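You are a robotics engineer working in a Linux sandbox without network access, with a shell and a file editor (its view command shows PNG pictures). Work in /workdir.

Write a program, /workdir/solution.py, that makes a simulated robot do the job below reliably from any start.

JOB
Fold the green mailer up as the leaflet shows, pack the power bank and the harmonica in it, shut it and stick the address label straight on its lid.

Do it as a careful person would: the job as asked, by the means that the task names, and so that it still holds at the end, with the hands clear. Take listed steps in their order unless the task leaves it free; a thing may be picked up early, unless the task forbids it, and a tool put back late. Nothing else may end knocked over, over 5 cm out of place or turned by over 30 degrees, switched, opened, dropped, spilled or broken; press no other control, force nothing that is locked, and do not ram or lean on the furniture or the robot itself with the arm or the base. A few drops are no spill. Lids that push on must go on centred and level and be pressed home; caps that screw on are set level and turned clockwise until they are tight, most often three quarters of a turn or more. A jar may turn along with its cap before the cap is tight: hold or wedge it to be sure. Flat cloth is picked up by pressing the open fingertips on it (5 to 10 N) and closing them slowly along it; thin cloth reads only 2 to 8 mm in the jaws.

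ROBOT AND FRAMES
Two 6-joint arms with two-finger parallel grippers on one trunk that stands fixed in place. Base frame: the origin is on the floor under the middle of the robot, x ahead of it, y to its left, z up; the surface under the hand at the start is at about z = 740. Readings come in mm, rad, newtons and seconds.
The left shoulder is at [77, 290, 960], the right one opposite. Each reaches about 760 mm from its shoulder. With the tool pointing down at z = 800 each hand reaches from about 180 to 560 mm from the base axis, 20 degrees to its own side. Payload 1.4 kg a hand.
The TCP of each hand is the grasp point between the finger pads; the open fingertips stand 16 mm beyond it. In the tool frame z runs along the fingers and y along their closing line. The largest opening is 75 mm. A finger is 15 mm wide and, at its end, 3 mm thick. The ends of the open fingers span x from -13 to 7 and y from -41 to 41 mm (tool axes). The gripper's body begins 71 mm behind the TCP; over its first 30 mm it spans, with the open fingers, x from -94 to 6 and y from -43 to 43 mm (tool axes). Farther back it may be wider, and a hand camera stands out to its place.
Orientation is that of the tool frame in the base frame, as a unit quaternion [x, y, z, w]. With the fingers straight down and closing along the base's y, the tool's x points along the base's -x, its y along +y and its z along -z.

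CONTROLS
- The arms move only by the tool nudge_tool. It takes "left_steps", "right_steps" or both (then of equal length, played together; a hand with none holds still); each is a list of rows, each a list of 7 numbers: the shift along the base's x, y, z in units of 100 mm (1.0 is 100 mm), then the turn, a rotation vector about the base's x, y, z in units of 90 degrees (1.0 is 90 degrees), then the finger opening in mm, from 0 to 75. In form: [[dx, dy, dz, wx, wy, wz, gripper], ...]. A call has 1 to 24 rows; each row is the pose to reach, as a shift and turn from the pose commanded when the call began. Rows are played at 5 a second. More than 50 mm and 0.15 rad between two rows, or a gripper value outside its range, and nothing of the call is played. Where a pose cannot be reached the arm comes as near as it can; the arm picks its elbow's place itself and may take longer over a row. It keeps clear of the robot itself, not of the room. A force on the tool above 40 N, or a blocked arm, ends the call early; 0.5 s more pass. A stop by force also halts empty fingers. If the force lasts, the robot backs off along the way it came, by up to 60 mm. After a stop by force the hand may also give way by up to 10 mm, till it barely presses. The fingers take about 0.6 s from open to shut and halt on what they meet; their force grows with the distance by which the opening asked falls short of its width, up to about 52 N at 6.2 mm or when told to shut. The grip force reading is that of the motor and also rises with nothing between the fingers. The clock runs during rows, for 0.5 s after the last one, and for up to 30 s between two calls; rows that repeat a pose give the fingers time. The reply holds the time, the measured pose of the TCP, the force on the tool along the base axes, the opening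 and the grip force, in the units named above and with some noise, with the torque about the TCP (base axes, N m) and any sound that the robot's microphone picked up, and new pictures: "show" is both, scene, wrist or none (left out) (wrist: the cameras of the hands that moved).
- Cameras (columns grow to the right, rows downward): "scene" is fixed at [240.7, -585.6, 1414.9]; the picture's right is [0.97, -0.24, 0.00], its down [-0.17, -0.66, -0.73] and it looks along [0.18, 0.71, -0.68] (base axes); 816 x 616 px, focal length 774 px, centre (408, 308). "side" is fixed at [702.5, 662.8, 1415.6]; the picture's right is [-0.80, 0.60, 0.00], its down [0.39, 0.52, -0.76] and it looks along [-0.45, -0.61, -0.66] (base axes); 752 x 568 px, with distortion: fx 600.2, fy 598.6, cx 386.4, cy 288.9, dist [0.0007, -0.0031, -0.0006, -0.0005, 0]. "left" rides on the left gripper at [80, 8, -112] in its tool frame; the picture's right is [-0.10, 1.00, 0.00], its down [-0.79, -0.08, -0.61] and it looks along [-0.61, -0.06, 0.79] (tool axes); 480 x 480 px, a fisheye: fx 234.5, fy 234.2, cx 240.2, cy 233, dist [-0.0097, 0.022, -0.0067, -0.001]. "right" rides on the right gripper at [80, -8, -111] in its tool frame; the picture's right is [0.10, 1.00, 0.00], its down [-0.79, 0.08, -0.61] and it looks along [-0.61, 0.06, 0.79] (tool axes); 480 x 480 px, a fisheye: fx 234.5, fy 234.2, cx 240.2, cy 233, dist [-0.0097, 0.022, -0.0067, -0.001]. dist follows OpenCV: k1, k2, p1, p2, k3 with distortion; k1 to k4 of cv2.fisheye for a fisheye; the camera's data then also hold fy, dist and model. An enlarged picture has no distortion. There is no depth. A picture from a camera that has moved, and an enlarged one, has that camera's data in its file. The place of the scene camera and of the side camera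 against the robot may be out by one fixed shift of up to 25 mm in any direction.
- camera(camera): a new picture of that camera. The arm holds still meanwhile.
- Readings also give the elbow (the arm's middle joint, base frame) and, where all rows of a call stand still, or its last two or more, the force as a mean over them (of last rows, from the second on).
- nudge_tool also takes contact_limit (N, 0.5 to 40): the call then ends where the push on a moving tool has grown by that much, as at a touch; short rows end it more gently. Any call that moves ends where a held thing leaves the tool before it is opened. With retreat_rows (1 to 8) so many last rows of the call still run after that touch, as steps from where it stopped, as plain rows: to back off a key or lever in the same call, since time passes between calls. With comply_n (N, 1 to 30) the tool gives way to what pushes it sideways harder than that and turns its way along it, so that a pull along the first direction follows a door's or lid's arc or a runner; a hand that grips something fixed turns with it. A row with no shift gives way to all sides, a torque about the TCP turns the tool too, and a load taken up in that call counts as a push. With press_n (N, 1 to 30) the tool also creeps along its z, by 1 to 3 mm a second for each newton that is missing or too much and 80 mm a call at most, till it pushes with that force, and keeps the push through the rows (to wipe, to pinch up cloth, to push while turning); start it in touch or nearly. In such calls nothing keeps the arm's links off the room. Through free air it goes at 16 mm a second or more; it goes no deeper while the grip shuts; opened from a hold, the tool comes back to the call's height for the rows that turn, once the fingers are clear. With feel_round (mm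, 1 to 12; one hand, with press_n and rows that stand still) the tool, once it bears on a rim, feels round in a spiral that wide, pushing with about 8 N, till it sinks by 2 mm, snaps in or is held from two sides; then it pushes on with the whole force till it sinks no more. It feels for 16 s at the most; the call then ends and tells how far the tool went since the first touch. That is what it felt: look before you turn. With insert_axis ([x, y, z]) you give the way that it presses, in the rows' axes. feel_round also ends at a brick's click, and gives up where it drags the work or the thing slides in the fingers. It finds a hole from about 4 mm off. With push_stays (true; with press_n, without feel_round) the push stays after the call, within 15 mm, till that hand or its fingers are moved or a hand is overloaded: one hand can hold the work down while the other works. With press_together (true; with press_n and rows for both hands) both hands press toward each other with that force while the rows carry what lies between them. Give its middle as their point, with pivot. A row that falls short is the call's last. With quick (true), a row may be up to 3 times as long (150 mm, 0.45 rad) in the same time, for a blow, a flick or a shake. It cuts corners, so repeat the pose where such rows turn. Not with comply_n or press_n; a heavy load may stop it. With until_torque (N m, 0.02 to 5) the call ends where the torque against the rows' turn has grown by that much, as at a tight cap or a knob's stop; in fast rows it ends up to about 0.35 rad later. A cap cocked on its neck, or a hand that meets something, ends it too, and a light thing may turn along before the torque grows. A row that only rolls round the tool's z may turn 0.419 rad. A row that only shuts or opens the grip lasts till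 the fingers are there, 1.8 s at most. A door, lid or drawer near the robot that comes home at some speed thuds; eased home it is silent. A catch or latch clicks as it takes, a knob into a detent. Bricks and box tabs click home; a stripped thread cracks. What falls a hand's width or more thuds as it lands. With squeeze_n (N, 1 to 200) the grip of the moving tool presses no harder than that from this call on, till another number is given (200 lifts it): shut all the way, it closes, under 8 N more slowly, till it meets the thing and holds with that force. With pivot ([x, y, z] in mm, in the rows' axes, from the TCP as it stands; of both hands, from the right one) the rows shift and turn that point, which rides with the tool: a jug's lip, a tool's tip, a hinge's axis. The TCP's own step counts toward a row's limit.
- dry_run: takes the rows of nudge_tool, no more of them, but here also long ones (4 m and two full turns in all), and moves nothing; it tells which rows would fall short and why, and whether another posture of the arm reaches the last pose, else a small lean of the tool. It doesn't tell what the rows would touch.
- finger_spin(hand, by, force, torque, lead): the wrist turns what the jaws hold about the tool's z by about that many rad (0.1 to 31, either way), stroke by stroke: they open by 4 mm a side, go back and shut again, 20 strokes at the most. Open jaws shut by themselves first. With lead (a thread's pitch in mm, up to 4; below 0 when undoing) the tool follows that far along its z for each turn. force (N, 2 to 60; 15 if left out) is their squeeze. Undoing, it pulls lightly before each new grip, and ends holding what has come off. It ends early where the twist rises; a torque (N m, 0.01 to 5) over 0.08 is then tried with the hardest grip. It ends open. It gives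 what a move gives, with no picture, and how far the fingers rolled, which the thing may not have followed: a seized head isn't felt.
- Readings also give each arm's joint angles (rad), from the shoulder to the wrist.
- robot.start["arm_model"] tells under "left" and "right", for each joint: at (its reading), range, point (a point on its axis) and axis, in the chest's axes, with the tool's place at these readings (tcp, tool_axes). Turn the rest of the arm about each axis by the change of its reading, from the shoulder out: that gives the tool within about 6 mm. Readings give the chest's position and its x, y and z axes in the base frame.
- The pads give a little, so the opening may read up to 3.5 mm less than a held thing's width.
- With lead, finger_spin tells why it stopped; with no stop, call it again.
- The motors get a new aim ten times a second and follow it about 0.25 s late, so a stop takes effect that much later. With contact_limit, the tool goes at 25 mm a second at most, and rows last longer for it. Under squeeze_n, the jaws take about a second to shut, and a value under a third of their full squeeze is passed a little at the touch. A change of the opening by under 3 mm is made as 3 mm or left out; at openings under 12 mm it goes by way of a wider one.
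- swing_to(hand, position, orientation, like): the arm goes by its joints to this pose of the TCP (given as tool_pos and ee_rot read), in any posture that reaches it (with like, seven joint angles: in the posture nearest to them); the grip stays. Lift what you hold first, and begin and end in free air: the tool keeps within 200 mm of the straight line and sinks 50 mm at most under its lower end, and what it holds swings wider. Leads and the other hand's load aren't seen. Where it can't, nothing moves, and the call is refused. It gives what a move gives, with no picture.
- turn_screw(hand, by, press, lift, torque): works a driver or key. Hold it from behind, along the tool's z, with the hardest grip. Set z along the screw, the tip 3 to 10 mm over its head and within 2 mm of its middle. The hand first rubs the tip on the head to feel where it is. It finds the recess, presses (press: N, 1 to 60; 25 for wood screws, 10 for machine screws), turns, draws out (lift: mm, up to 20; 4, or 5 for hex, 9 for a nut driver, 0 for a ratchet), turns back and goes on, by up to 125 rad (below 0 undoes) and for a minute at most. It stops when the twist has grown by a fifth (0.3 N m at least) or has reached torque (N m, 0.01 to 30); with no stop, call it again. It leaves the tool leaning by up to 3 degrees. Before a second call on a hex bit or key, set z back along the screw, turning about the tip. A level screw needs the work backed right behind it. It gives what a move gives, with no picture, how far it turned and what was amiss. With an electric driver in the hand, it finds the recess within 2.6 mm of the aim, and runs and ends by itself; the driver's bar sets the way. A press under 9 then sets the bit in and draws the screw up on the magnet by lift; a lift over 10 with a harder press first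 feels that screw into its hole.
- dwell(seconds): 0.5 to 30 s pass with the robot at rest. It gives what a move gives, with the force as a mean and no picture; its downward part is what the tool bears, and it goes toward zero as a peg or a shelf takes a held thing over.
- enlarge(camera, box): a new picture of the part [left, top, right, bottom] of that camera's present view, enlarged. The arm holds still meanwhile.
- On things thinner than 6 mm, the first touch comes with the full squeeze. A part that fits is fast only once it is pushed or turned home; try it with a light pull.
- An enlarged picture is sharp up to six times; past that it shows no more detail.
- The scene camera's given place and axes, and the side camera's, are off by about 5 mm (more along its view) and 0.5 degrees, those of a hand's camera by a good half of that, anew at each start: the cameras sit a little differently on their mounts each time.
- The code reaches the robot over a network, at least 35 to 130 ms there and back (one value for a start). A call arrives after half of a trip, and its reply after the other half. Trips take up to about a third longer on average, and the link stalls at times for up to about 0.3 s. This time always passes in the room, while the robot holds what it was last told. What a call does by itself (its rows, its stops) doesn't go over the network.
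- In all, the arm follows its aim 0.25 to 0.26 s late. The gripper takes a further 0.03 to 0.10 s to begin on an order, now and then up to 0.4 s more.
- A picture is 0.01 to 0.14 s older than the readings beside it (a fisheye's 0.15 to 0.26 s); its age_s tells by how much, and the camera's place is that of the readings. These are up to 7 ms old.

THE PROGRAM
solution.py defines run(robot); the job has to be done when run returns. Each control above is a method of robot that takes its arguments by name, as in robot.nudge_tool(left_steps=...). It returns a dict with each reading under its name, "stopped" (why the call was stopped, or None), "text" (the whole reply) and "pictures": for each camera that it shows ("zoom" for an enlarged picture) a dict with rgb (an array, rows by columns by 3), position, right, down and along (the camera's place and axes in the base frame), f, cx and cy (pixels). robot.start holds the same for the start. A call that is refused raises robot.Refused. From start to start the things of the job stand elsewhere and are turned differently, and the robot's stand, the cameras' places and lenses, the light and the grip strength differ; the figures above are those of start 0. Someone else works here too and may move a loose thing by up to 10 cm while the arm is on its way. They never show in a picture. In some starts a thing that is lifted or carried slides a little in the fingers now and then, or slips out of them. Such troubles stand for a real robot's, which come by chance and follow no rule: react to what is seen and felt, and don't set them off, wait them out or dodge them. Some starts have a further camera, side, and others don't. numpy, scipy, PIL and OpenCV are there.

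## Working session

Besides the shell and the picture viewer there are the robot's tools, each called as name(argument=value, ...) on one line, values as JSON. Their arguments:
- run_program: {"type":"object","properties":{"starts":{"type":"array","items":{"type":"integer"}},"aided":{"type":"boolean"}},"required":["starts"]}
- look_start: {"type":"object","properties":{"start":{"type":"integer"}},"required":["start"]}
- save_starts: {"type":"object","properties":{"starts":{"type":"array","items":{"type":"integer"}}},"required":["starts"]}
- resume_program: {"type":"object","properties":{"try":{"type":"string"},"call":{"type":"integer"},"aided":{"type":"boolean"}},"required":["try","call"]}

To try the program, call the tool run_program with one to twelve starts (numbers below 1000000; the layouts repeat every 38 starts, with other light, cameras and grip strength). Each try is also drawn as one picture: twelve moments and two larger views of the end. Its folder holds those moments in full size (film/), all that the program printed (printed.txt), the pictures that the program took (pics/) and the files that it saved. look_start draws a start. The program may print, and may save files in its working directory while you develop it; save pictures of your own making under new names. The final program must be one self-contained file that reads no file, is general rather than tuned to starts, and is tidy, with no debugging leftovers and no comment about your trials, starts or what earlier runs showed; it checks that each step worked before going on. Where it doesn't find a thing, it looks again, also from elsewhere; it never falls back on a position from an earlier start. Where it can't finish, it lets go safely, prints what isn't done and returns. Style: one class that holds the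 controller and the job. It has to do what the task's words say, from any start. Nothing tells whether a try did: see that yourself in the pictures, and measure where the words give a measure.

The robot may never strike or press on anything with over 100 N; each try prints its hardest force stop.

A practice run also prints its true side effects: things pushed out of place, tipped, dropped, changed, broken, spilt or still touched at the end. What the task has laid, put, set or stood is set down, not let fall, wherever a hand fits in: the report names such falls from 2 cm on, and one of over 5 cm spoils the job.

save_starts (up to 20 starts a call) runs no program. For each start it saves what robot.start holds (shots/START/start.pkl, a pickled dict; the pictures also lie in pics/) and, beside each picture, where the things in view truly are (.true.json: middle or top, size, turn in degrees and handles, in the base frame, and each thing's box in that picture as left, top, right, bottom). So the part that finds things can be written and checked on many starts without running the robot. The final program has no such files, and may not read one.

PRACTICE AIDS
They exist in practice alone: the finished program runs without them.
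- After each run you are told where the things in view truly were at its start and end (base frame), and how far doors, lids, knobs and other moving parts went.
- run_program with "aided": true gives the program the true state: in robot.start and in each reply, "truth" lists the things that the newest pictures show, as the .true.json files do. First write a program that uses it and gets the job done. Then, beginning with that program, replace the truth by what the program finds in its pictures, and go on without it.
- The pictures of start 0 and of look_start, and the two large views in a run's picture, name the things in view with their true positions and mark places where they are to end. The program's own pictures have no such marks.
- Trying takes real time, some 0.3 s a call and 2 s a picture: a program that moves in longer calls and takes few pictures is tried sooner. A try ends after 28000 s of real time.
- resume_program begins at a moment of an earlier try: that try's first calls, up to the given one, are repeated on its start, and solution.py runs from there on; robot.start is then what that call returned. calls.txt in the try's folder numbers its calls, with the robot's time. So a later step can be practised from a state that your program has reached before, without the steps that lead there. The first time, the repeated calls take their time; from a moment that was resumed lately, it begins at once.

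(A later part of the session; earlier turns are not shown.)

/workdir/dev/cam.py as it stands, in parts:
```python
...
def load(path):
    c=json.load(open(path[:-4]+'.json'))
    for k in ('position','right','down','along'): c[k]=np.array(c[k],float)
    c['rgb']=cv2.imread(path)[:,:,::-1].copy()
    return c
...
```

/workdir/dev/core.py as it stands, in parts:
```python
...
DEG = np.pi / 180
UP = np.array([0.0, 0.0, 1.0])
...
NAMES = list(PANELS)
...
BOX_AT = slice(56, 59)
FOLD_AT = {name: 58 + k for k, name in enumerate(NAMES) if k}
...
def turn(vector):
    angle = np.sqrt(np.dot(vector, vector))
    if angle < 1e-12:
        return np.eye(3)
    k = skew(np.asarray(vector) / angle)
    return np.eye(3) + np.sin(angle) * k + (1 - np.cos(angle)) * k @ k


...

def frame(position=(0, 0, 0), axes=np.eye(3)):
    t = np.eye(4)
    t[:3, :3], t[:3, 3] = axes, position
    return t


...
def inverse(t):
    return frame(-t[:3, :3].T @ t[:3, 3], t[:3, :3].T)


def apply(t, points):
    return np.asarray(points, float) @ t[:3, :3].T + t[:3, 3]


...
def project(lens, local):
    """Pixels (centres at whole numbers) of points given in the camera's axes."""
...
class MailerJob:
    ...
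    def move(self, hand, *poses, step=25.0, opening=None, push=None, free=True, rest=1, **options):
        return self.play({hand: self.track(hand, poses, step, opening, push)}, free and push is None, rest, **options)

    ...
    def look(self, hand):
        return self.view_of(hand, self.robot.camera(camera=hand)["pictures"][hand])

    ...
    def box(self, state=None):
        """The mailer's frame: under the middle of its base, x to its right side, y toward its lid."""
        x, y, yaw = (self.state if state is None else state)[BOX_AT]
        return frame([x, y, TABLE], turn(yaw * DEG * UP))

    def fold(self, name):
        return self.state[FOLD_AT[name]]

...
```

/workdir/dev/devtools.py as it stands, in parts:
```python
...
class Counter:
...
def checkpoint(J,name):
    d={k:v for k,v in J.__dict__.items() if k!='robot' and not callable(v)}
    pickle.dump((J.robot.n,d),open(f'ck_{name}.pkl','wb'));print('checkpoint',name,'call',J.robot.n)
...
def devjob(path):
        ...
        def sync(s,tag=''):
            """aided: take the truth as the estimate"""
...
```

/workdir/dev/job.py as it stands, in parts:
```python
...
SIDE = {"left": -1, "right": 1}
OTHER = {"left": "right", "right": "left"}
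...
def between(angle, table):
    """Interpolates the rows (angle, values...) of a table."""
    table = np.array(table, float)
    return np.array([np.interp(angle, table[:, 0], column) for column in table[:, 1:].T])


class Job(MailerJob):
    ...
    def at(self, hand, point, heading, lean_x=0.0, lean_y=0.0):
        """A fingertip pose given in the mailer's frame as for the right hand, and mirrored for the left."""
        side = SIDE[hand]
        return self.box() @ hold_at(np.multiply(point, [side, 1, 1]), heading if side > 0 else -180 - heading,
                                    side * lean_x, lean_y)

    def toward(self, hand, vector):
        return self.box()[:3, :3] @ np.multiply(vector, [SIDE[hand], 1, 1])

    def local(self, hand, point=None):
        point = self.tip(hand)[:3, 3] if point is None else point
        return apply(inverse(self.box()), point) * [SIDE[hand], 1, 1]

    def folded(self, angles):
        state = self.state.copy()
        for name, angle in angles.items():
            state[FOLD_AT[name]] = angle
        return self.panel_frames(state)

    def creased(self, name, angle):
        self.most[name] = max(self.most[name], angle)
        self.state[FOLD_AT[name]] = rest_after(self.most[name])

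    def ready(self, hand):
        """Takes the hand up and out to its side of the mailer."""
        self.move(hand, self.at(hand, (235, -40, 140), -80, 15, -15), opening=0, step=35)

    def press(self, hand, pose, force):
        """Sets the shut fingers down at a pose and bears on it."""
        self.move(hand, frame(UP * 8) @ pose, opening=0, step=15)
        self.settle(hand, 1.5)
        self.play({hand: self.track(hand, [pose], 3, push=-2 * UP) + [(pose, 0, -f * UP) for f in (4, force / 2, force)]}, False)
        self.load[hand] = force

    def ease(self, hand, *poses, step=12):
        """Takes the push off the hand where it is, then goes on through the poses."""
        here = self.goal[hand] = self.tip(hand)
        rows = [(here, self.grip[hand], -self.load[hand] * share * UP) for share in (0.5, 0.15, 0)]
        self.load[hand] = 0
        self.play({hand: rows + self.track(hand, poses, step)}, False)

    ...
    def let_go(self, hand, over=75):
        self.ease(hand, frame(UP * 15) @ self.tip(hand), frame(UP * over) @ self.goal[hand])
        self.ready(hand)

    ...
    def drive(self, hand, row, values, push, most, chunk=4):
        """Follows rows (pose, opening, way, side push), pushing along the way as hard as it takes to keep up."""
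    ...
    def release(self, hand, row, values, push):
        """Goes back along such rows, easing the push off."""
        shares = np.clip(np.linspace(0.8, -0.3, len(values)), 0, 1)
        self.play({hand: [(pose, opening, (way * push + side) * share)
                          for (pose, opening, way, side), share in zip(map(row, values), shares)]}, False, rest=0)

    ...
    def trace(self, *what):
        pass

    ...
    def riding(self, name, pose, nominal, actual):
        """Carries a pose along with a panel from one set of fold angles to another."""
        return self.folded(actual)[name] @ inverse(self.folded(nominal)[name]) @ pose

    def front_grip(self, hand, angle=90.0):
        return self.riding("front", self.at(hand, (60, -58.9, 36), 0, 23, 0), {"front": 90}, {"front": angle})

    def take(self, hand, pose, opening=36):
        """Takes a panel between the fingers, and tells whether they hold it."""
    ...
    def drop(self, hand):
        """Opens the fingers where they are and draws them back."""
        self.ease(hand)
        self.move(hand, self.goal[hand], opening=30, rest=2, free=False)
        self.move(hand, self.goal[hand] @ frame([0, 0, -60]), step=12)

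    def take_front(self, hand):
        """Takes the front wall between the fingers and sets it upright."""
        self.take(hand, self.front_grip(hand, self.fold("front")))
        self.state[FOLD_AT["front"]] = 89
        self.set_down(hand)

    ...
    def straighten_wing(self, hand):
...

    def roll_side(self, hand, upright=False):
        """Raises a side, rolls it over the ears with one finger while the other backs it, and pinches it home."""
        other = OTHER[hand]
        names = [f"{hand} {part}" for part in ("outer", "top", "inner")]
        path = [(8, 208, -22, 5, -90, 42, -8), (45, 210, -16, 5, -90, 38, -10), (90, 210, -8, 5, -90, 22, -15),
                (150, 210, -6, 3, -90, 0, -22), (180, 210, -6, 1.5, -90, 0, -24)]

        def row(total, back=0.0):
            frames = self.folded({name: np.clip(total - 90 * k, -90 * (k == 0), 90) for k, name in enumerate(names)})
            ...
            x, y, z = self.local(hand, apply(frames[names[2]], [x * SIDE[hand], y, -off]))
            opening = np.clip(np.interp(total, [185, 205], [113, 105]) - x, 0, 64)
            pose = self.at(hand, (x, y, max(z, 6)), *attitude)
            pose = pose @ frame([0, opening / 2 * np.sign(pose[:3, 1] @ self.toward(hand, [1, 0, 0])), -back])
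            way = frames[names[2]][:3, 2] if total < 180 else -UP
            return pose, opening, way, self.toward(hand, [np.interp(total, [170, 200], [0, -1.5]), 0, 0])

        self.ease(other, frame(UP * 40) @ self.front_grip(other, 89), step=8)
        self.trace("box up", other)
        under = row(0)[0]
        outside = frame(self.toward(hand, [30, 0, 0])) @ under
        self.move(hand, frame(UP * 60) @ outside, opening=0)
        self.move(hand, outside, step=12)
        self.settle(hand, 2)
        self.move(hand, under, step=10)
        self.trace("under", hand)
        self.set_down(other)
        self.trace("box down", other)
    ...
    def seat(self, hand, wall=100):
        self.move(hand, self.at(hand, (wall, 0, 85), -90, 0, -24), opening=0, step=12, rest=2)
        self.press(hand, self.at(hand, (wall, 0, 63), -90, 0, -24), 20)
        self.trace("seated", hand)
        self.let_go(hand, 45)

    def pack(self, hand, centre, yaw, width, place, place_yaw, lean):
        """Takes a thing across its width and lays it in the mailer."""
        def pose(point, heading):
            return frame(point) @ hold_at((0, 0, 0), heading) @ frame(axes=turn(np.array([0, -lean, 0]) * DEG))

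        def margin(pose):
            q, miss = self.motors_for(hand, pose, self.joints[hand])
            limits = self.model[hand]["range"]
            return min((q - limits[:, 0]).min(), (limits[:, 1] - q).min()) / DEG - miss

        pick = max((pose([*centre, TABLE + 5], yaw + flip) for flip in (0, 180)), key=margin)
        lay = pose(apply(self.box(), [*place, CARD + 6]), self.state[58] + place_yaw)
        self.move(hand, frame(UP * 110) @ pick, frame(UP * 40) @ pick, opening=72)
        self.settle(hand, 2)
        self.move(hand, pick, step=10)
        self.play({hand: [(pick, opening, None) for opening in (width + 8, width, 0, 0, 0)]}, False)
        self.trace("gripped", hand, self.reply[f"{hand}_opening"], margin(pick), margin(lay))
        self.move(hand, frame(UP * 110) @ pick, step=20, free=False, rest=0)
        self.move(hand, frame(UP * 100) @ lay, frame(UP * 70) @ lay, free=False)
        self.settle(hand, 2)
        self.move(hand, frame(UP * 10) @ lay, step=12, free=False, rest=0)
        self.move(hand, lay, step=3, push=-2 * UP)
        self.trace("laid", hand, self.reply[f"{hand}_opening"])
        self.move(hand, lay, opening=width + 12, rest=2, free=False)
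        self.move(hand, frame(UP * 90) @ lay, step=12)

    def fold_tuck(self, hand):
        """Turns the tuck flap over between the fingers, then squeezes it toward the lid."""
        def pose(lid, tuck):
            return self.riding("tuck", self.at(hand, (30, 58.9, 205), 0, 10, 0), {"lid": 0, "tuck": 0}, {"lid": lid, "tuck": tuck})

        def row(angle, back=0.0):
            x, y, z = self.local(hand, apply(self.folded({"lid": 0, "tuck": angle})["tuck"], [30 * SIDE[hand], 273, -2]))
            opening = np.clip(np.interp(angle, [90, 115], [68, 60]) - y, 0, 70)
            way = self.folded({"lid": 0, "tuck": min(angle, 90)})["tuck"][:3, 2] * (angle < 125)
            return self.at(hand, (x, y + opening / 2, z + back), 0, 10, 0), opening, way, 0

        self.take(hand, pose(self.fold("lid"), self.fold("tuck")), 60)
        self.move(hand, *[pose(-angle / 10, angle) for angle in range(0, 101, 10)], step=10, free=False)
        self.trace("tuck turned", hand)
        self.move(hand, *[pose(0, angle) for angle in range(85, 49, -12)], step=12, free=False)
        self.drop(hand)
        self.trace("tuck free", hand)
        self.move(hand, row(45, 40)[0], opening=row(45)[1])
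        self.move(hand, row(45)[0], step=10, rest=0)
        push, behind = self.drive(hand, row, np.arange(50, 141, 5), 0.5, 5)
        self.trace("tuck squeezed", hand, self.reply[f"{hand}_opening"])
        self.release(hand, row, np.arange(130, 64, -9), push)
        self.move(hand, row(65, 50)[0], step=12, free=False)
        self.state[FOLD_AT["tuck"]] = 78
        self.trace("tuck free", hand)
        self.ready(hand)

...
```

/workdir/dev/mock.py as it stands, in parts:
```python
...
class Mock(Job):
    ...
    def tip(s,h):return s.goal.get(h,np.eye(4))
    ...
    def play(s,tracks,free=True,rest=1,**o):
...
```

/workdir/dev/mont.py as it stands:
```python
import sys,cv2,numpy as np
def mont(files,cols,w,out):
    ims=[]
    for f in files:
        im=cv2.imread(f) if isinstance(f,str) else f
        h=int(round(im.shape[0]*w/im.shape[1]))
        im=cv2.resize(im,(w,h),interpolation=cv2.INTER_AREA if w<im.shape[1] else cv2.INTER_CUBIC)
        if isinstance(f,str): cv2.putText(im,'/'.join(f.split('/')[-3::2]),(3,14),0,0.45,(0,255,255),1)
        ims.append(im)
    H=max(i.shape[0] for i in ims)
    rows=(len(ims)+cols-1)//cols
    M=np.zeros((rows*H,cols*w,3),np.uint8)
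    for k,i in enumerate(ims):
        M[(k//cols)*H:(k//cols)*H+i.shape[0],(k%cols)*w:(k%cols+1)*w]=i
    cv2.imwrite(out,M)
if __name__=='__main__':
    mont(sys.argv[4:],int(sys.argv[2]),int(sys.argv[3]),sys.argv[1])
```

```bash
cd /workdir/dev; python3 - <<'E'
import re
s=open('job.py').read()
a=s.index('    def fold_tuck(');
s=s[:a]+'''    def hold_side(self, hand, y, force=14):
        """Bears on the top of a rolled side wall."""
        pose = self.at(hand, (101, y, 62), -90, 27, -12)
        self.move(hand, frame(self.toward(hand, [25, 0, 45])) @ pose, opening=0)
        self.press(hand, pose, force)

    def leave_side(self, hand):
        self.ease(hand, frame(self.toward(hand, [4, 0, 12])) @ self.tip(hand), frame(self.toward(hand, [45, 0, 45])) @ self.goal[hand])
        self.ready(hand)

    def fold_tuck(self, hand):
        """Turns the tuck flap over between the fingers while the lid leans back to make room for the wrist."""
        def pose(lid, tuck):
            return self.riding("tuck", self.at(hand, (45, 58.9, 204), 0, 14, 0), {"lid": 0, "tuck": 0}, {"lid": lid, "tuck": tuck})

        start = self.folded({})["tuck"] @ inverse(self.folded({"lid": 0, "tuck": 0})["tuck"]) @ pose(0, 0)
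        lean = max(20 - self.fold("lid") - self.fold("tuck"), 0)
        self.take(hand, frame(start[:3, 3], turn(self.box()[:3, 0] * lean * DEG) @ start[:3, :3]), 60)
        way = [(self.fold("lid"), self.fold("tuck") + lean), (-5, 50), (-22, 90), (-40, 120), (-40, 120), (-15, 85), (8, 60), (0, 58)]
        for k, (a, b) in enumerate(zip(way, way[1:])):
            self.move(hand, *[pose(*row) for row in np.linspace(a, b, 4)[1:]], step=12, free=False, rest=0)
            self.trace("tuck", hand, b)
        self.drop(hand)
        self.state[FOLD_AT["lid"]] = 0
        self.creased("tuck", 116)
        self.trace("tuck free", hand)
        self.ready(hand)

    def fold_wing(self, hand):
        """Rolls a wing onto the lid with one finger while the other backs the lid, and pinches the crease."""
        name = f"{hand} wing"

        def row(angle, back=0.0):
            frames = self.folded({name: angle})
            off, *attitude = between(angle, [(0, 6, 0, 52, 0), (70, 4, 0, 56, 0), (100, 2, 0, 58, 0), (180, 1.5, 0, 58, 0)])
            x, y, z = self.local(hand, apply(frames[name], [126 * SIDE[hand], 168, -off]))
            lid = self.local(hand, apply(frames["lid"], [0, 168, -1.5]))[1]
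            opening = np.clip(lid + np.interp(angle, [95, 125], [8, 0]) - y, 0, 64)
            way = frames[name][:3, 2] if angle < 100 else self.toward(hand, [-1, 0, 0])
            return self.at(hand, (x, y + opening / 2, z), *attitude) @ frame([0, 0, -back]), opening, way, 0

        first = self.fold(name) - 20
        self.move(hand, row(first, 60)[0], opening=0)
        self.move(hand, row(first)[0], step=12, rest=0)
        push, behind = self.drive(hand, row, np.arange(first + 6, 162, 6), 0.5, 6)
        self.trace("wing rolled", hand)
        self.play({hand: [(row(168)[0], 9, None)] * 4}, False)
        self.trace("wing pinched", hand, self.reply[f"{hand}_opening"])
        self.release(hand, row, np.arange(150, 85, -9), 0)
        self.move(hand, row(87, 60)[0], step=15, free=False)
        self.creased(name, 170)
        self.trace("wing free", hand)

    def shut(self, hand):
        """One hand brings the lid down while the other first holds the mailer and then steers the tuck flap in."""
        other = OTHER[hand]

        def on_lid(angle):
            frames = self.folded({"lid": angle})
            off, *attitude = between(angle, [(0, 9, -90, 48, 2), (30, 6, -90, 36, -2), (60, 3, -90, 25, -5), (90, 2, -90, 15, -10)])
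            point = self.local(other, apply(frames["lid"], [50 * SIDE[other], 205, -off]))
            return self.at(other, point, *attitude), 0, frames["lid"][:3, 2], 0

        def on_tuck(angle, lid=54):
            frames = self.folded({"lid": lid, "tuck": angle})
            point = self.local(hand, apply(frames["tuck"], [40 * SIDE[hand], 268, -4]))
            return self.at(hand, point, 0, 24, -26), 0, frames["tuck"][:3, 2], 0

        self.hold_side(hand, 15)
        first = self.fold("lid") - 12
        self.move(other, on_lid(first)[0] @ frame([0, 0, -110]), opening=0)
        self.move(other, on_lid(first)[0], step=15, rest=0)
        down, behind = self.drive(other, on_lid, np.linspace(first, 54, 17)[1:], 1, 6)
        self.trace("lid half", other, down, behind)
        self.state[FOLD_AT["lid"]] = 54
        first = self.fold("tuck") - 16
        self.ease(hand, frame(self.toward(hand, [25, 0, 25])) @ self.tip(hand))
        self.move(hand, self.at(hand, (135, -60, 125), -45, 27, -20), frame(self.toward(hand, [10, -5, 20])) @ on_tuck(first)[0], rest=0)
        self.move(hand, on_tuck(first)[0], step=8, rest=0)
        push, behind = self.drive(hand, on_tuck, np.linspace(first, 114, 17)[1:], 0.5, 6)
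        self.trace("tuck in", hand, push, behind)
        checkpoint(self, 'tuckin')
        for lid in (57, 60, 63, 66, 69):
            rows = {other: (on_lid(lid), down), hand: (on_tuck(114 - max(0, lid - 62), lid), push)}
            self.play({key: [(row[0], 0, row[2] * force)] for key, (row, force) in rows.items()}, False, rest=0)
            self.trace("", hand, lid)
        self.move(hand, self.tip(hand) @ frame([0, 0, -50]), step=12, free=False)
        self.trace("tuck left", hand)
        down, behind = self.drive(other, on_lid, np.arange(72, 94, 3), down, 14)
        self.trace("lid down", other, down, behind)
        self.load[other] = down
        self.state[FOLD_AT["lid"]] = self.state[FOLD_AT["tuck"]] = 90
        self.let_go(other, 60)
        self.ready(hand)
        self.trace("lid free", other)
'''
s=s.replace('''    def roll_side(self, hand, upright=False):''','''    def roll_side(self, hand, upright=False, place=None):''')
s=s.replace('''        self.trace("box up", other)
''','''        if place is not None:
            self.state[BOX_AT] = place
            self.move(other, frame(UP * 40) @ self.front_grip(other, 89), step=10, free=False)
        self.trace("box up", other)
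''')
s=s.replace('''self.move(hand, frame(UP * 100) @ lay, frame(UP * 70) @ lay, free=False)''','''self.move(hand, frame(UP * 100 + self.toward(hand, [130 - SIDE[hand] * place[0], -25, 0])) @ lay,
                  frame(UP * 85 + self.toward(hand, [0, -20, 0])) @ lay, frame(UP * 70) @ lay, free=False)''')
s=s.replace('''        self.move(hand, frame(UP * 90) @ lay, step=12)''','''        self.move(hand, frame(UP * 75 + self.toward(hand, [0, -10, 0])) @ lay, step=12, rest=0)
        self.move(hand, frame(UP * 100 + self.toward(hand, [150 - SIDE[hand] * place[0], -30, 0])) @ lay)''')
open('job.py','w').write(s)
E
cat > m1.py <<'E'
from mock import *
import job;job.checkpoint=lambda *a:0
for x,y in((392,50),):
    print(x);J=Mock(x,y);J.reply=dict(J.reply,text='')
    class R:
        def dwell(s,**k):pass
    J.robot=R()
    for n in NAMES[1:]:J.state[FOLD_AT[n]]=0 if n in('lid','tuck') or 'wing' in n else 90
    J.pack('left',(446,327),-57,46,(-42,3),-90,27);J.pack('left',(325,286),-133,28,(30,2),-90,27);J.ready('left')
    J.hold_side('left',0);J.fold_wing('right');J.leave_side('left');J.hold_side('right',0);J.fold_wing('left');J.leave_side('right')
    J.hold_side('left',-30);J.fold_tuck('right');J.leave_side('left')
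    J.shut('right')
E
python3 m1.py
```

```text
392
  pack:412 l:feeder -6 [277,54,45]
  pack:414 l:feeder -13 [277,54,5]
  pack:424 l:left top 3 ([-6,41,-62],[42,3,9])
  pack:424 l:left inner 3 ([-6,41,-62],[42,3,9])
  hold_side:432/press:59 l:left wing -4 ([-69,0,-81],[101,0,70])
  fold_wing:470 l:left wing -5 ([-85,-36,-81],[230,-30,141])
  fold_wing:471 r:right wing -4 ([-27,4,-28],[122,76,111])
  fold_wing:472/drive:128 r:lid 3 ([-27,-22,-28],[81,45,111])
  fold_wing:472/drive:128 r:lid 0 ([-39,-21,-45],[69,47,111])
  fold_wing:472/drive:128 r:tuck 0 ([-48,-23,-54],[69,47,111])
  fold_wing:472/drive:128 r:tuck -3 ([-85,0,-81],[61,53,111])
  fold_wing:474 r:tuck -6 ([-85,0,-81],[59,55,111])
  leave_side:435/ease:69 l:left wing -5 ([-85,-36,-81],[101,0,62])
  fold_wing:472/drive:128 l:lid 3 ([-27,22,-28],[81,45,111])
  fold_wing:472/drive:128 l:lid 0 ([-27,17,-28],[69,47,111])
  fold_wing:472/drive:128 l:tuck 0 ([-48,23,-54],[69,47,111])
  fold_wing:472/drive:128 l:tuck -3 ([-85,0,-81],[61,53,111])
  fold_wing:474 l:tuck -6 ([-85,0,-81],[59,55,111])
  fold_tuck:445/take:292 r:tuck 0 ([2,-10,-28],[45,59,204])
  fold_tuck:448 r:lid -8 ([-11,-8,-45],[45,103,152])
  fold_tuck:448 r:tuck -7 ([-2,-8,-45],[45,98,157])
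  shut:498 J4 3 ('l',[132,89,217])
  shut:499 l:lid -3 ([0,-6,-36],[50,86,144])
  shut:499 l:tuck -2 ([0,-6,-36],[50,86,144])
  shut:499 l:left wing 0 ([-2,8,-45],[50,86,144])
  shut:500/drive:128 r:right wing 4 ([-53,36,-81],[50,60,148])
  shut:500/drive:128 r:lid 5 ([-20,36,-81],[50,34,144])
  shut:500/drive:128 r:right wing 2 ([-4,36,-81],[50,15,136])
  shut:514 l:lid -5 ([0,6,-36],[44,-59,72])
  shut:514 r:tuck -6 ([-16,-6,-36],[44,-59,72])
```

```bash
cd /workdir/dev; python3 - <<'E'
s=open('job.py').read()
s=s.replace("[(0, 6, 0, 52, 0), (70, 4, 0, 56, 0), (100, 2, 0, 58, 0), (180, 1.5, 0, 58, 0)]","[(0, 5, 0, 50, 0), (70, 4, 0, 56, 0), (100, 2, 0, 60, 0), (150, 1.5, 0, 64, 0)]")
s=s.replace("[126 * SIDE[hand], 168, -off]","[124 * SIDE[hand], 160, -off]").replace('[0, 168, -1.5]','[0, 160, -1.5]')
s=s.replace("(101, y, 62), -90, 27, -12)","(101, y, 62), -90, 32, -18)")
s=s.replace("(0, 9, -90, 48, 2), (30, 6, -90, 36, -2)","(0, 9, -90, 52, 4), (30, 6, -90, 38, -2)")
open('job.py','w').write(s)
E
sed -i "s/hold_side('left',0)/hold_side('left',-15)/; s/hold_side('right',0)/hold_side('right',-15)/" m1.py; python3 m1.py
cat > ../solution.py <<'E'
import sys
sys.path.insert(0,'/workdir/dev')
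from job import *
from devtools import *
def run(robot):
    J=devjob('/workdir/runs/051_start29/ck_f.pkl')(robot)
    J.shots=('seated','laid','wing pinched','tuck in','tuck left');J.quiet=True
    J.state[FOLD_AT['left top']]=90;J.state[FOLD_AT['left inner']]=90
    J.seat('left');J.look('left');J.sync('seat')
    J.drop('right');J.ready('right');J.look('right');J.sync('free')
    J.take_front('left');J.straighten_wing('right');J.ready('right')
    J.roll_side('right',False,(392,70,-90));J.drop('left');J.ready('left');J.look('left');J.sync('side');checkpoint(J,'g')
    if J.fold('right top')<60:return
    J.pack('left',(446,327),-57,46,(-42,3),-90,27);J.pack('left',(325,286),-133,28,(30,2),-90,27);J.ready('left')
    J.look('left');J.sync('packed');checkpoint(J,'h')
    J.hold_side('left',-15);J.fold_wing('right');J.leave_side('left');J.look('left');J.sync('w1')
    J.hold_side('right',-15);J.fold_wing('left');J.leave_side('right');J.look('right');J.sync('w2');checkpoint(J,'i')
    J.hold_side('left',-30);J.fold_tuck('right');J.leave_side('left');J.look('left');J.sync('tuck');checkpoint(J,'j')
    J.shut('right');J.look('left');J.sync('shut');checkpoint(J,'k')
E
```

```text
392
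  pack:412 l:feeder -6 [277,54,45]
  pack:414 l:feeder -13 [277,54,5]
  pack:424 l:left top 3 ([-6,41,-62],[42,3,9])
  pack:424 l:left inner 3 ([-6,41,-62],[42,3,9])
  fold_wing:471 r:right wing -5 ([-33,6,-36],[120,75,103])
  fold_wing:472/drive:128 r:feeder 1 [96,48,103]
  fold_wing:472/drive:128 r:lid 3 ([-27,-21,-28],[82,46,103])
  fold_wing:472/drive:128 r:lid 0 ([-15,-17,-28],[73,47,103])
  fold_wing:472/drive:128 r:tuck 4 ([-48,-22,-54],[70,48,103])
  fold_wing:472/drive:128 r:tuck 1 ([-59,-19,-62],[63,53,103])
  fold_wing:471 l:left wing -5 ([-33,-6,-36],[120,75,103])
  fold_wing:472/drive:128 l:feeder 1 [96,48,103]
  fold_wing:472/drive:128 l:lid 3 ([-27,21,-28],[82,46,103])
  fold_wing:472/drive:128 l:lid 0 ([-15,17,-28],[73,47,103])
  fold_wing:472/drive:128 l:tuck 4 ([-48,22,-54],[70,48,103])
  fold_wing:472/drive:128 l:tuck 1 ([-59,19,-62],[63,53,103])
  fold_tuck:445/take:292 r:tuck 0 ([2,-10,-28],[45,59,204])
  fold_tuck:448 r:lid -8 ([-11,-8,-45],[45,103,152])
  fold_tuck:448 r:tuck -7 ([-2,-8,-45],[45,98,157])
  shut:498 reach -1 ('l',[137,93,211])
  shut:498 J4 3 ('l',[137,93,211])
  shut:499 l:lid -2 ([0,-6,-36],[50,86,144])
  shut:499 l:tuck -1 ([0,-6,-36],[50,86,144])
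  shut:499 l:left wing 1 ([-2,8,-45],[50,86,144])
  shut:514 l:lid -5 ([0,6,-36],[44,-59,72])
  shut:514 r:tuck -6 ([-16,-6,-36],[44,-59,72])
```

resume_program(try="runs/051_start29", call=320, aided=true)

```text
start 29: the program ran to its end; ended at 692 s after 68 calls; force stops 0; side effects: none; picture: runs/052_start29/film.png
truly, at the start (base frame, mm): green mailer middle [404.0, -6.0, 741.0], turned -78.0 degrees; power bank middle [446.0, 327.0, 749.0], turned -57.0 degrees; green mailer inside top [408.0, -6.0, 743.0], turned -78.0 degrees; harmonica middle [325.0, 286.0, 749.0], turned -133.0 degrees; address label middle [359.0, -351.0, 815.0], turned -85.0 degrees; green mailer right front ear middle [345.0, -148.0, 741.0], turned to -0.0 degrees (shut 90.0, open 0.0); green mailer left inner wall middle [364.0, 186.0, 741.0], turned to 0.0 degrees (shut 90.0, open 0.0); green mailer left wall top middle [370.0, 155.0, 741.0], turned to 0.0 degrees (shut 90.0, open 0.0); green mailer front wall middle [318.0, -24.0, 741.0], turned to 0.0 degrees (shut 90.0, open 0.0); green mailer left outer wall middle [377.0, 123.0, 741.0], turned to -0.0 degrees (shut 90.0, open 0.0); green mailer right outer wall middle [431.0, -136.0, 741.0], turned to -0.0 degrees (shut 90.0, open 0.0); green mailer right wall top middle [438.0, -168.0, 741.0], turned to 0.0 degrees (shut 90.0, open 0.0); green mailer left back ear middle [463.0, 135.0, 741.0], turned to 0.0 degrees (shut 90.0, open 0.0); green mailer right inner wall middle [445.0, -199.0, 741.0], turned to 0.0 degrees (shut 90.0, open 0.0); green mailer left front ear middle [293.0, 99.0, 741.0], turned to -0.0 degrees (shut 90.0, open 0.0); green mailer right back ear middle [515.0, -112.0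, 741.0], turned to 0.0 degrees (shut 90.0, open 0.0)
truly, at the end (base frame, mm): green mailer middle [390.0, 78.0, 741.0], turned -93.0 degrees; power bank middle [446.0, 327.0, 749.0], turned -57.0 degrees; green mailer inside top [394.0, 78.0, 743.0], turned -93.0 degrees; harmonica middle [325.0, 286.0, 749.0], turned -133.0 degrees; address label middle [359.0, -351.0, 815.0], turned -85.0 degrees; green mailer left wall top middle [397.0, 217.0, 790.0], turned to 55.2 degrees (shut 90.0, open 0.0); green mailer right wall top middle [384.0, -64.0, 788.0], turned to 40.6 degrees (shut 90.0, open 0.0); green mailer left inner wall middle [396.0, 188.0, 799.0], turned to 62.1 degrees (shut 90.0, open 0.0); green mailer right inner wall middle [385.0, -39.0, 807.0], turned to 59.4 degrees (shut 90.0, open 0.0); green mailer left lid wing middle [463.0, 189.0, 858.0], turned to -0.4 degrees (shut 90.0, open 0.0); green mailer left outer wall middle [396.0, 200.0, 764.0], turned to 51.7 degrees (shut 90.0, open 0.0); green mailer right lid wing middle [454.0, -38.0, 858.0], turned to -2.0 degrees (shut 90.0, open 0.0); green mailer left front ear middle [361.0, 180.0, 770.0], turned to 89.1 degrees (shut 90.0, open 0.0); green mailer right outer wall middle [385.0, -44.0, 763.0], turned to 48.0 degrees (shut 90.0, open 0.0); green mailer left back ear middle [430.0, 178.0, 771.0], turned to 86.4 degrees (shut 90.0, open 0.0); green mailer right front ear middle [352.0, -21.0, 770.0], turned to 88.1 degrees (shut 90.0, open 0.0)
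truly, parts that move: green mailer right front ear turns from 90 (shut) to 0 (open) degrees: -0 at the start, -0 to 90 on the way, 88.1 at the end; green mailer left inner wall turns from 90 (shut) to 0 (open) degrees: 0 at the start, 0 to 109.8 on the way, 62.1 at the end; green mailer left wall top turns from 90 (shut) to 0 (open) degrees: 0 at the start, -0.3 to 98.9 on the way, 55.2 at the end; green mailer front wall turns from 90 (shut) to 0 (open) degrees: 0 at the start, 0 to 91.5 on the way, 87.2 at the end; green mailer left outer wall turns from 90 (shut) to 0 (open) degrees: -0 at the start, -0 to 90.4 on the way, 51.7 at the end; green mailer right outer wall turns from 90 (shut) to 0 (open) degrees: -0 at the start, -0 to 90.4 on the way, 48 at the end; green mailer right wall top turns from 90 (shut) to 0 (open) degrees: 0 at the start, 0 to 74.1 on the way, 40.6 at the end; green mailer left back ear turns from 90 (shut) to 0 (open) degrees: 0 at the start, 0 to 90.1 on the way, 86.4 at the end
#324 seated err [ 1.8 -5.3 -1.8] {Ltop:70,Linner:108,Rfrontear:88,Louter:90,Lfrontear:90,Lbackear:90,front:91,Rbackear:88,back:87}
seat #327 [392.0, -4.0, 742.0] -90.0 0 {'Rfront ear': 88.1, 'front': 90.9, 'Rback ear': 88.1, 'back': 86.8, 'Rwing': 10.3, 'Ltop': 69.7}
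free #332 [392.0, -4.0, 741.0] -90.0 0 {'Ltop': 69.7, 'Rwing': 10.3, 'Lfront ear': 89.6, 'Louter': 89.8, 'Rfront ear': 88.1, 'Linner': 108.4, 'front': 90.6}
#336 taken 2.4 err [ 2.2 -1.7 -0.8] {Lfrontear:90,Linner:108,Ltop:70,Louter:90,front:91,Lbackear:90,back:87,box:(0,-2,0,0)}
#341 taken 2.2 err [ 0.8 -1.1 -1.4] {Rwing:10,Lfrontear:90,Linner:108,Ltop:70,front:89,Louter:90,Lbackear:90,Rbackear:88,back:87,Rfrontear:88,box:(1,-3,0,0)}
#342 wing back err [-0.7  0.7 -0.6] {Rwing:-17,Lfrontear:90,Linner:108,Ltop:70,front:90,Louter:90,Lbackear:90,Rbackear:88,back:84,box:(0,-2,0,1)}
#349 box up err [ 1.3 -5.4 -3.2] {Lfrontear:90,front:83,Linner:107,Ltop:70,Louter:90,Lbackear:90,back:86,Rfrontear:88,box:(0,-9,-1,8)}
#355 under err [ 6.2  0.4 -4.2] {Lfrontear:90,front:83,Linner:106,Ltop:70,Louter:90,Router:1,Lbackear:90,Rfrontear:88,Rbackear:88,back:78,box:(-8,-12,0,9)}
#356 box down err [ 11.4 -11.3  -1.0] {Rinner:3,Lfrontear:90,Linner:106,Ltop:70,Rtop:3,Louter:90,front:92,Lbackear:90,Router:2,Rfrontear:88,back:86,box:(-7,-12,1,0)}
checkpoint rightdown call 356
#372 rolled err [-6.7  1.9 -1.4] {Rinner:97,Router:90,Rtop:74,Rfrontear:90,Rbackear:90,Lfrontear:90,Linner:105,Ltop:70,Louter:90,front:91,Lbackear:90,back:86,box:(-7,-12,1,0)}
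#373 pinched 8.8 0 err [-6.5  2.6 -0.6] {Router:90,Rinner:111,Rtop:69,Rfrontear:90,Rbackear:90,Lfrontear:90,Linner:105,Ltop:70,Louter:90,front:91,Lbackear:90,back:86,box:(-7,-12,1,0)}
#381 seated err [ 2.6 -3.7 -3.7] {Rinner:74,Lfrontear:89,Rtop:48,Rbackear:90,Router:48,Linner:78,Rfrontear:88,Ltop:60,front:91,Louter:85,Rwing:-2,back:86,box:(-7,-12,1,0)}
side #388 [390.0, 78.0, 741.0] -93.0 0 {'Ltop': 55.2, 'Rtop': 40.6, 'Linner': 62.1, 'Rinner': 59.4, 'Louter': 51.7, 'Rwing': -2.0, 'Lfront ear': 89.1, 'Router': 48.0, 'Lback ear': 86.4, 'Rfront ear': 88.1, 'back': 86.0, 'front': 87.1}
checkpoint g call 388
```

```bash
cd /workdir; ls runs/052_start29/pics | grep png; python3 dev/mont.py view/a.png 3 520 $(ls runs/052_start29/pics/*.png | tail -6); grep -rl "click" runs/*/printed.txt | head; python3 - <<'E'
import json
t=json.load(open('/workdir/shots/29/pics/000_scene.true.json'))
for x in (t if isinstance(t,list) else t.get('things',t)):
    if any(k in x['name'] for k in('inner','inside','top')) or x['name']=='green mailer':print(x)
E
```

```text
373_left.png
377_zoom.png
380_left.png
386_right.png
437_zoom.png
444_left.png
{'name': 'green mailer', 'centre': [404.0, -6.0, 741.0], 'size': [206.0, 118.0, 3.0], 'yaw': -78.0, 'tilt': 0, 'foot_top_z': [740.0, 743.0], 'box': [413, 321, 529, 414]}
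{'name': 'green mailer inside', 'top': [408.0, -6.0, 743.0], 'size': [162.0, 91.0], 'yaw': -78.0}
{'name': 'green mailer left inner wall', 'centre': [364.0, 186.0, 741.0], 'handles': [[359.0, 206.0, 741.0]], 'moves': 'turns', 'axis': [0.98, 0.21, 0.0], 'pivot': [370.0, 158.0, 741.0], 'now': 0.0, 'shut_open': [90.0, 0.0], 'box': [382, 420, 468, 468]}
{'name': 'green mailer left wall top', 'centre': [370.0, 155.0, 741.0], 'moves': 'turns', 'axis': [0.98, 0.21, 0.0], 'pivot': [371.0, 151.0, 741.0], 'now': 0.0, 'shut_open': [90.0, 0.0], 'box': [397, 417, 469, 442]}
{'name': 'green mailer right wall top', 'centre': [438.0, -168.0, 741.0], 'moves': 'turns', 'axis': [-0.98, -0.21, 0.0], 'pivot': [437.0, -164.0, 741.0], 'now': 0.0, 'shut_open': [90.0, 0.0], 'box': [477, 302, 527, 316]}
{'name': 'green mailer right inner wall', 'centre': [445.0, -199.0, 741.0], 'handles': [[449.0, -219.0, 741.0]], 'moves': 'turns', 'axis': [-0.98, -0.21, 0.0], 'pivot': [439.0, -171.0, 741.0], 'now': 0.0, 'shut_open': [90.0, 0.0], 'box': [478, 286, 527, 314]}
```

View /workdir/view/a.png

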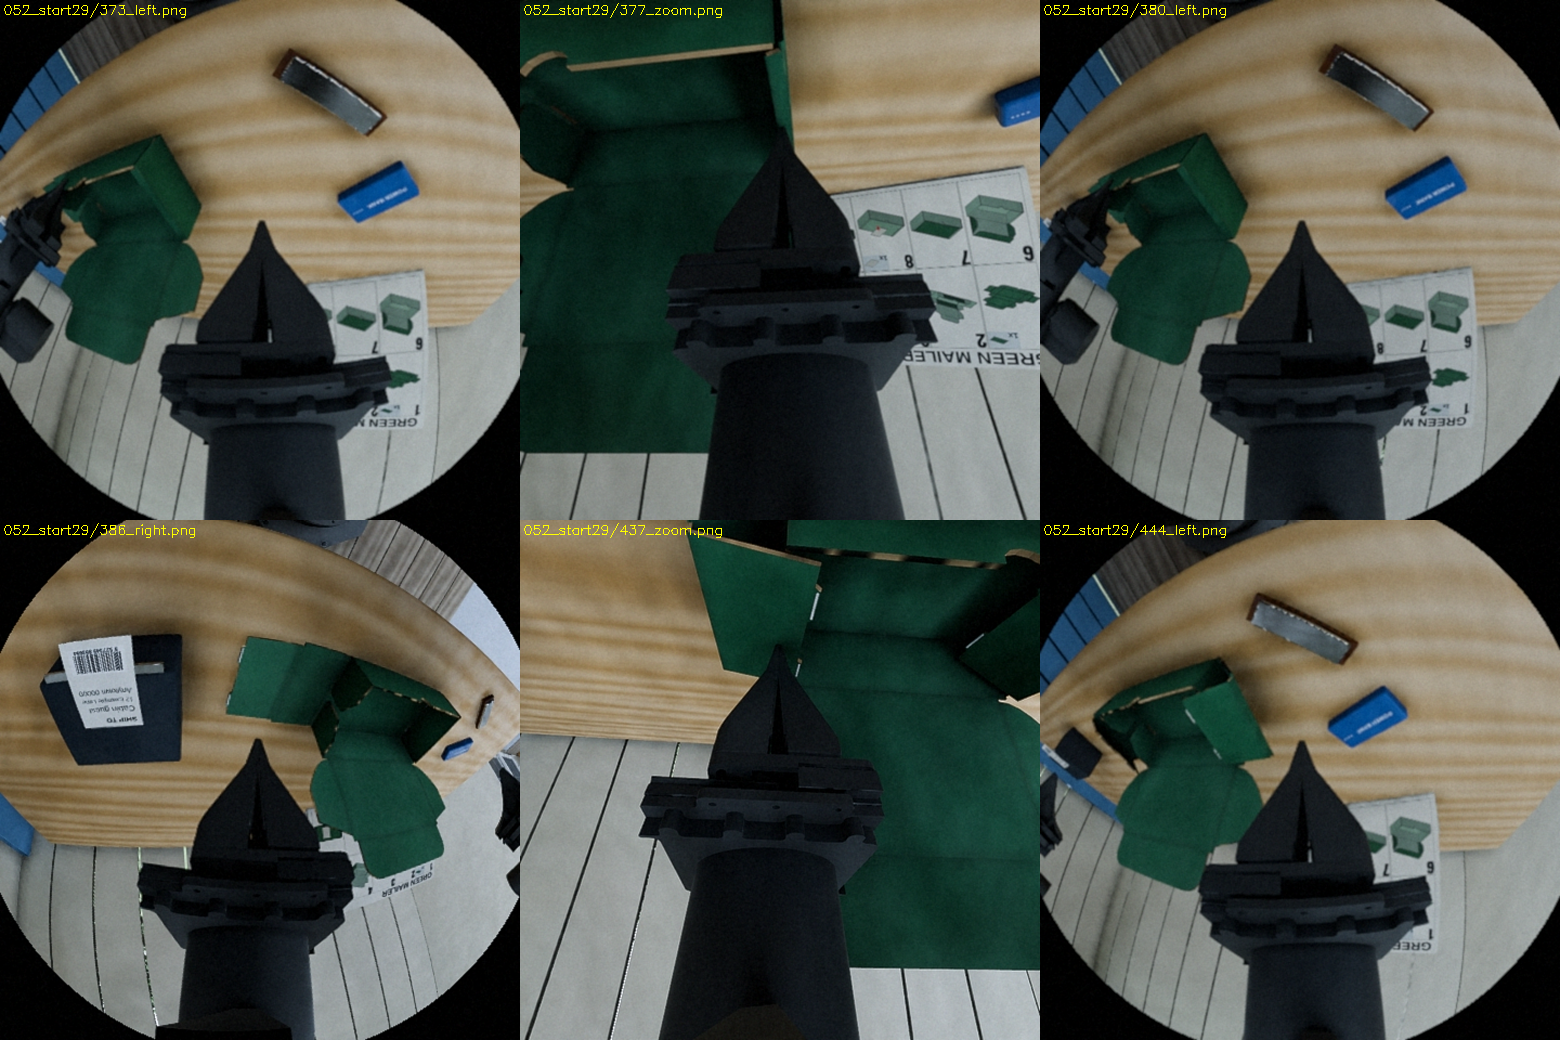

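```bash
cd /workdir; grep -c SOUND runs/052_start29/printed.txt; python3 dev/mont.py view/a.png 4 400 $(ls runs/004_start0/pics/0{01,03,04,05,06,07,08,09,10,11,12,13}_zoom.png)
```

```text
0
```

View /workdir/view/a.png

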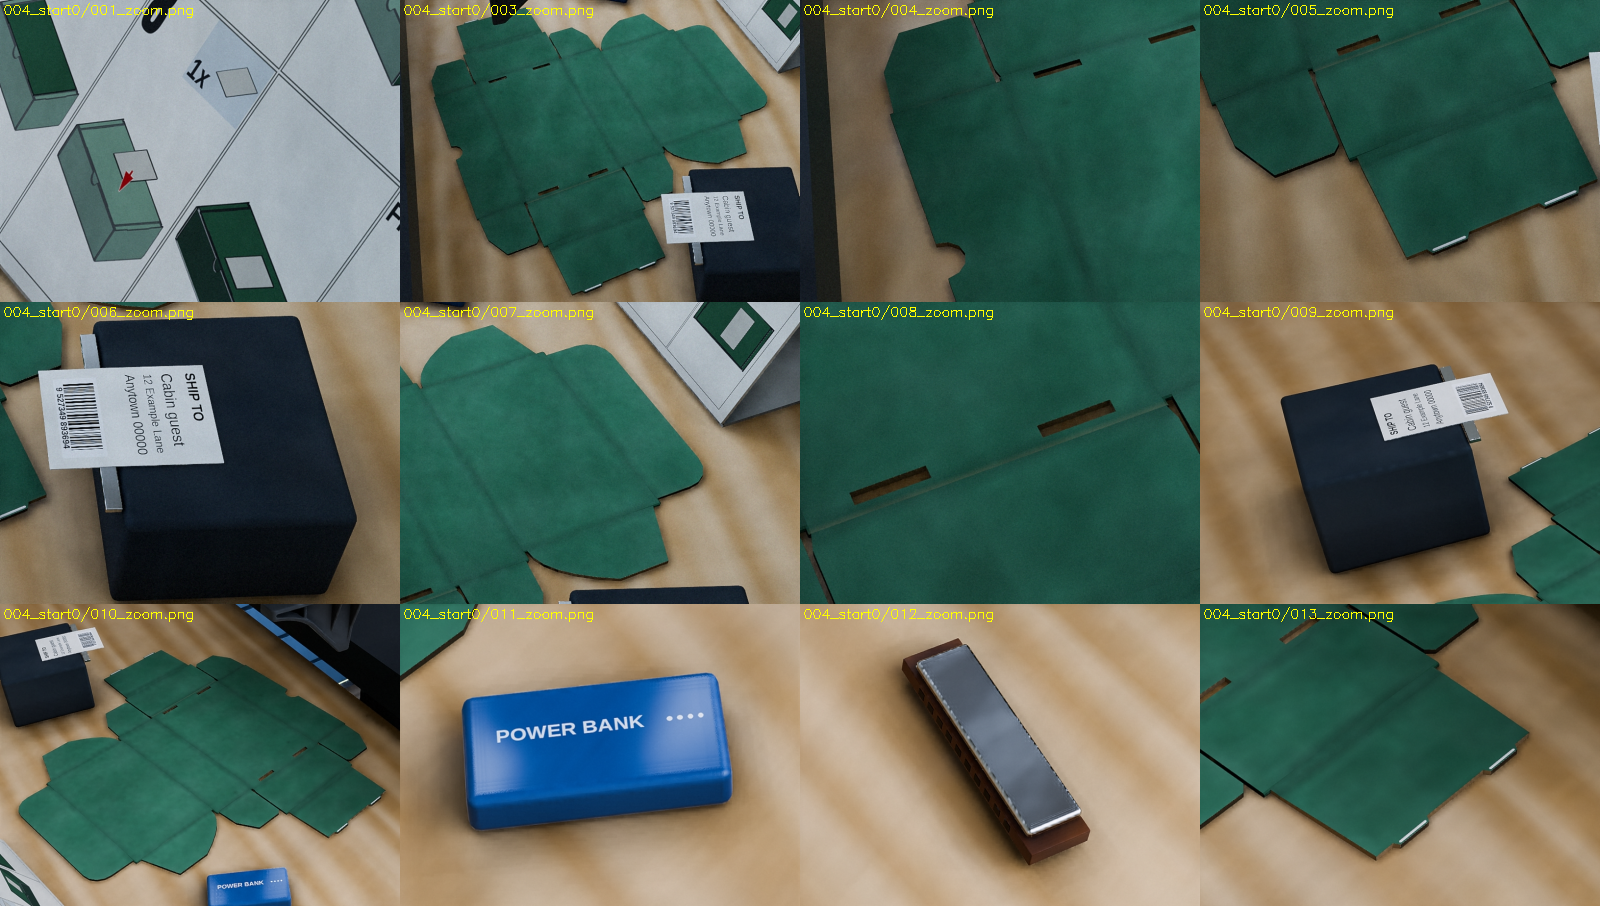

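```bash
cd /workdir; cat dev/cam.py; cat > dev/t13.py <<'E'
import sys,json;sys.path.insert(0,'/workdir/dev')
from core import *
import cv2
def ld(p):
    c=json.load(open(p+'.json'));im=cv2.imread(p+'.png');return c,im
B=frame([317,-29,740],turn(-80*DEG*UP))
outs=[]
for p in('005','003'):
    c,im=ld(f'/workdir/runs/004_start0/pics/{p}_zoom')
    cam=frame(c['position'],np.stack([c['right'],c['down'],c['along']],1))
    s=9;X,Y=np.meshgrid(np.arange(75,245,1/s),np.arange(70,-5,-1/s))
    P=apply(B,np.stack([X,Y,X*0+3],-1));u=project(c,apply(inverse(cam),P)).astype(np.float32)
    o=cv2.remap(im,u[...,0],u[...,1],cv2.INTER_CUBIC);o=np.clip(o*1.8,0,255).astype(np.uint8)
    for x in range(80,245,10):cv2.line(o,(int((x-75)*s),0),(int((x-75)*s),14),(0,255,255));cv2.putText(o,str(x),(int((x-75)*s)-12,28),0,.4,(0,255,255))
    outs.append(o)
cv2.imwrite('/workdir/view/a.png',outs[0])
E
python3 dev/t13.py
```

```text
import cv2,numpy as np,json
def load(path):
    c=json.load(open(path[:-4]+'.json'))
    for k in ('position','right','down','along'): c[k]=np.array(c[k],float)
    c['rgb']=cv2.imread(path)[:,:,::-1].copy()
    return c
def project(c,P):
    P=np.asarray(P,float)
    d=P-c['position']
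    x=d@c['right'];y=d@c['down'];z=d@c['along']
    f=c['f'];fy=c.get('fy',f)
    if c.get('model')=='fisheye':
        r=np.hypot(x,y)+1e-9;th=np.arctan2(r,z);k=c['dist']
        td=th*(1+k[0]*th**2+k[1]*th**4+k[2]*th**6+k[3]*th**8)
        return np.stack([c['cx']+f*td*x/r,c['cy']+fy*td*y/r],-1)
    x=x/z;y=y/z
    if c.get('model')=='radial':
        k1,k2,p1,p2,k3=c['dist'];r2=x*x+y*y;g=1+k1*r2+k2*r2*r2+k3*r2**3
        x,y=x*g+2*p1*x*y+p2*(r2+2*x*x),y*g+p1*(r2+2*y*y)+2*p2*x*y
    return np.stack([c['cx']+f*x,c['cy']+fy*y],-1)
def ortho(c,o,ex,ey,xr,yr,s):
    xs=np.arange(xr[0],xr[1],1/s);ys=np.arange(yr[1],yr[0],-1/s)
    X,Y=np.meshgrid(xs,ys)
    P=np.array(o)+X[...,None]*np.array(ex)+Y[...,None]*np.array(ey)
    uv=project(c,P).astype(np.float32)-0.5
    return cv2.remap(c['rgb'],uv[...,0],uv[...,1],cv2.INTER_CUBIC)
def save(p,im): cv2.imwrite(p,im[:,:,::-1] if im.ndim==3 else im)
```

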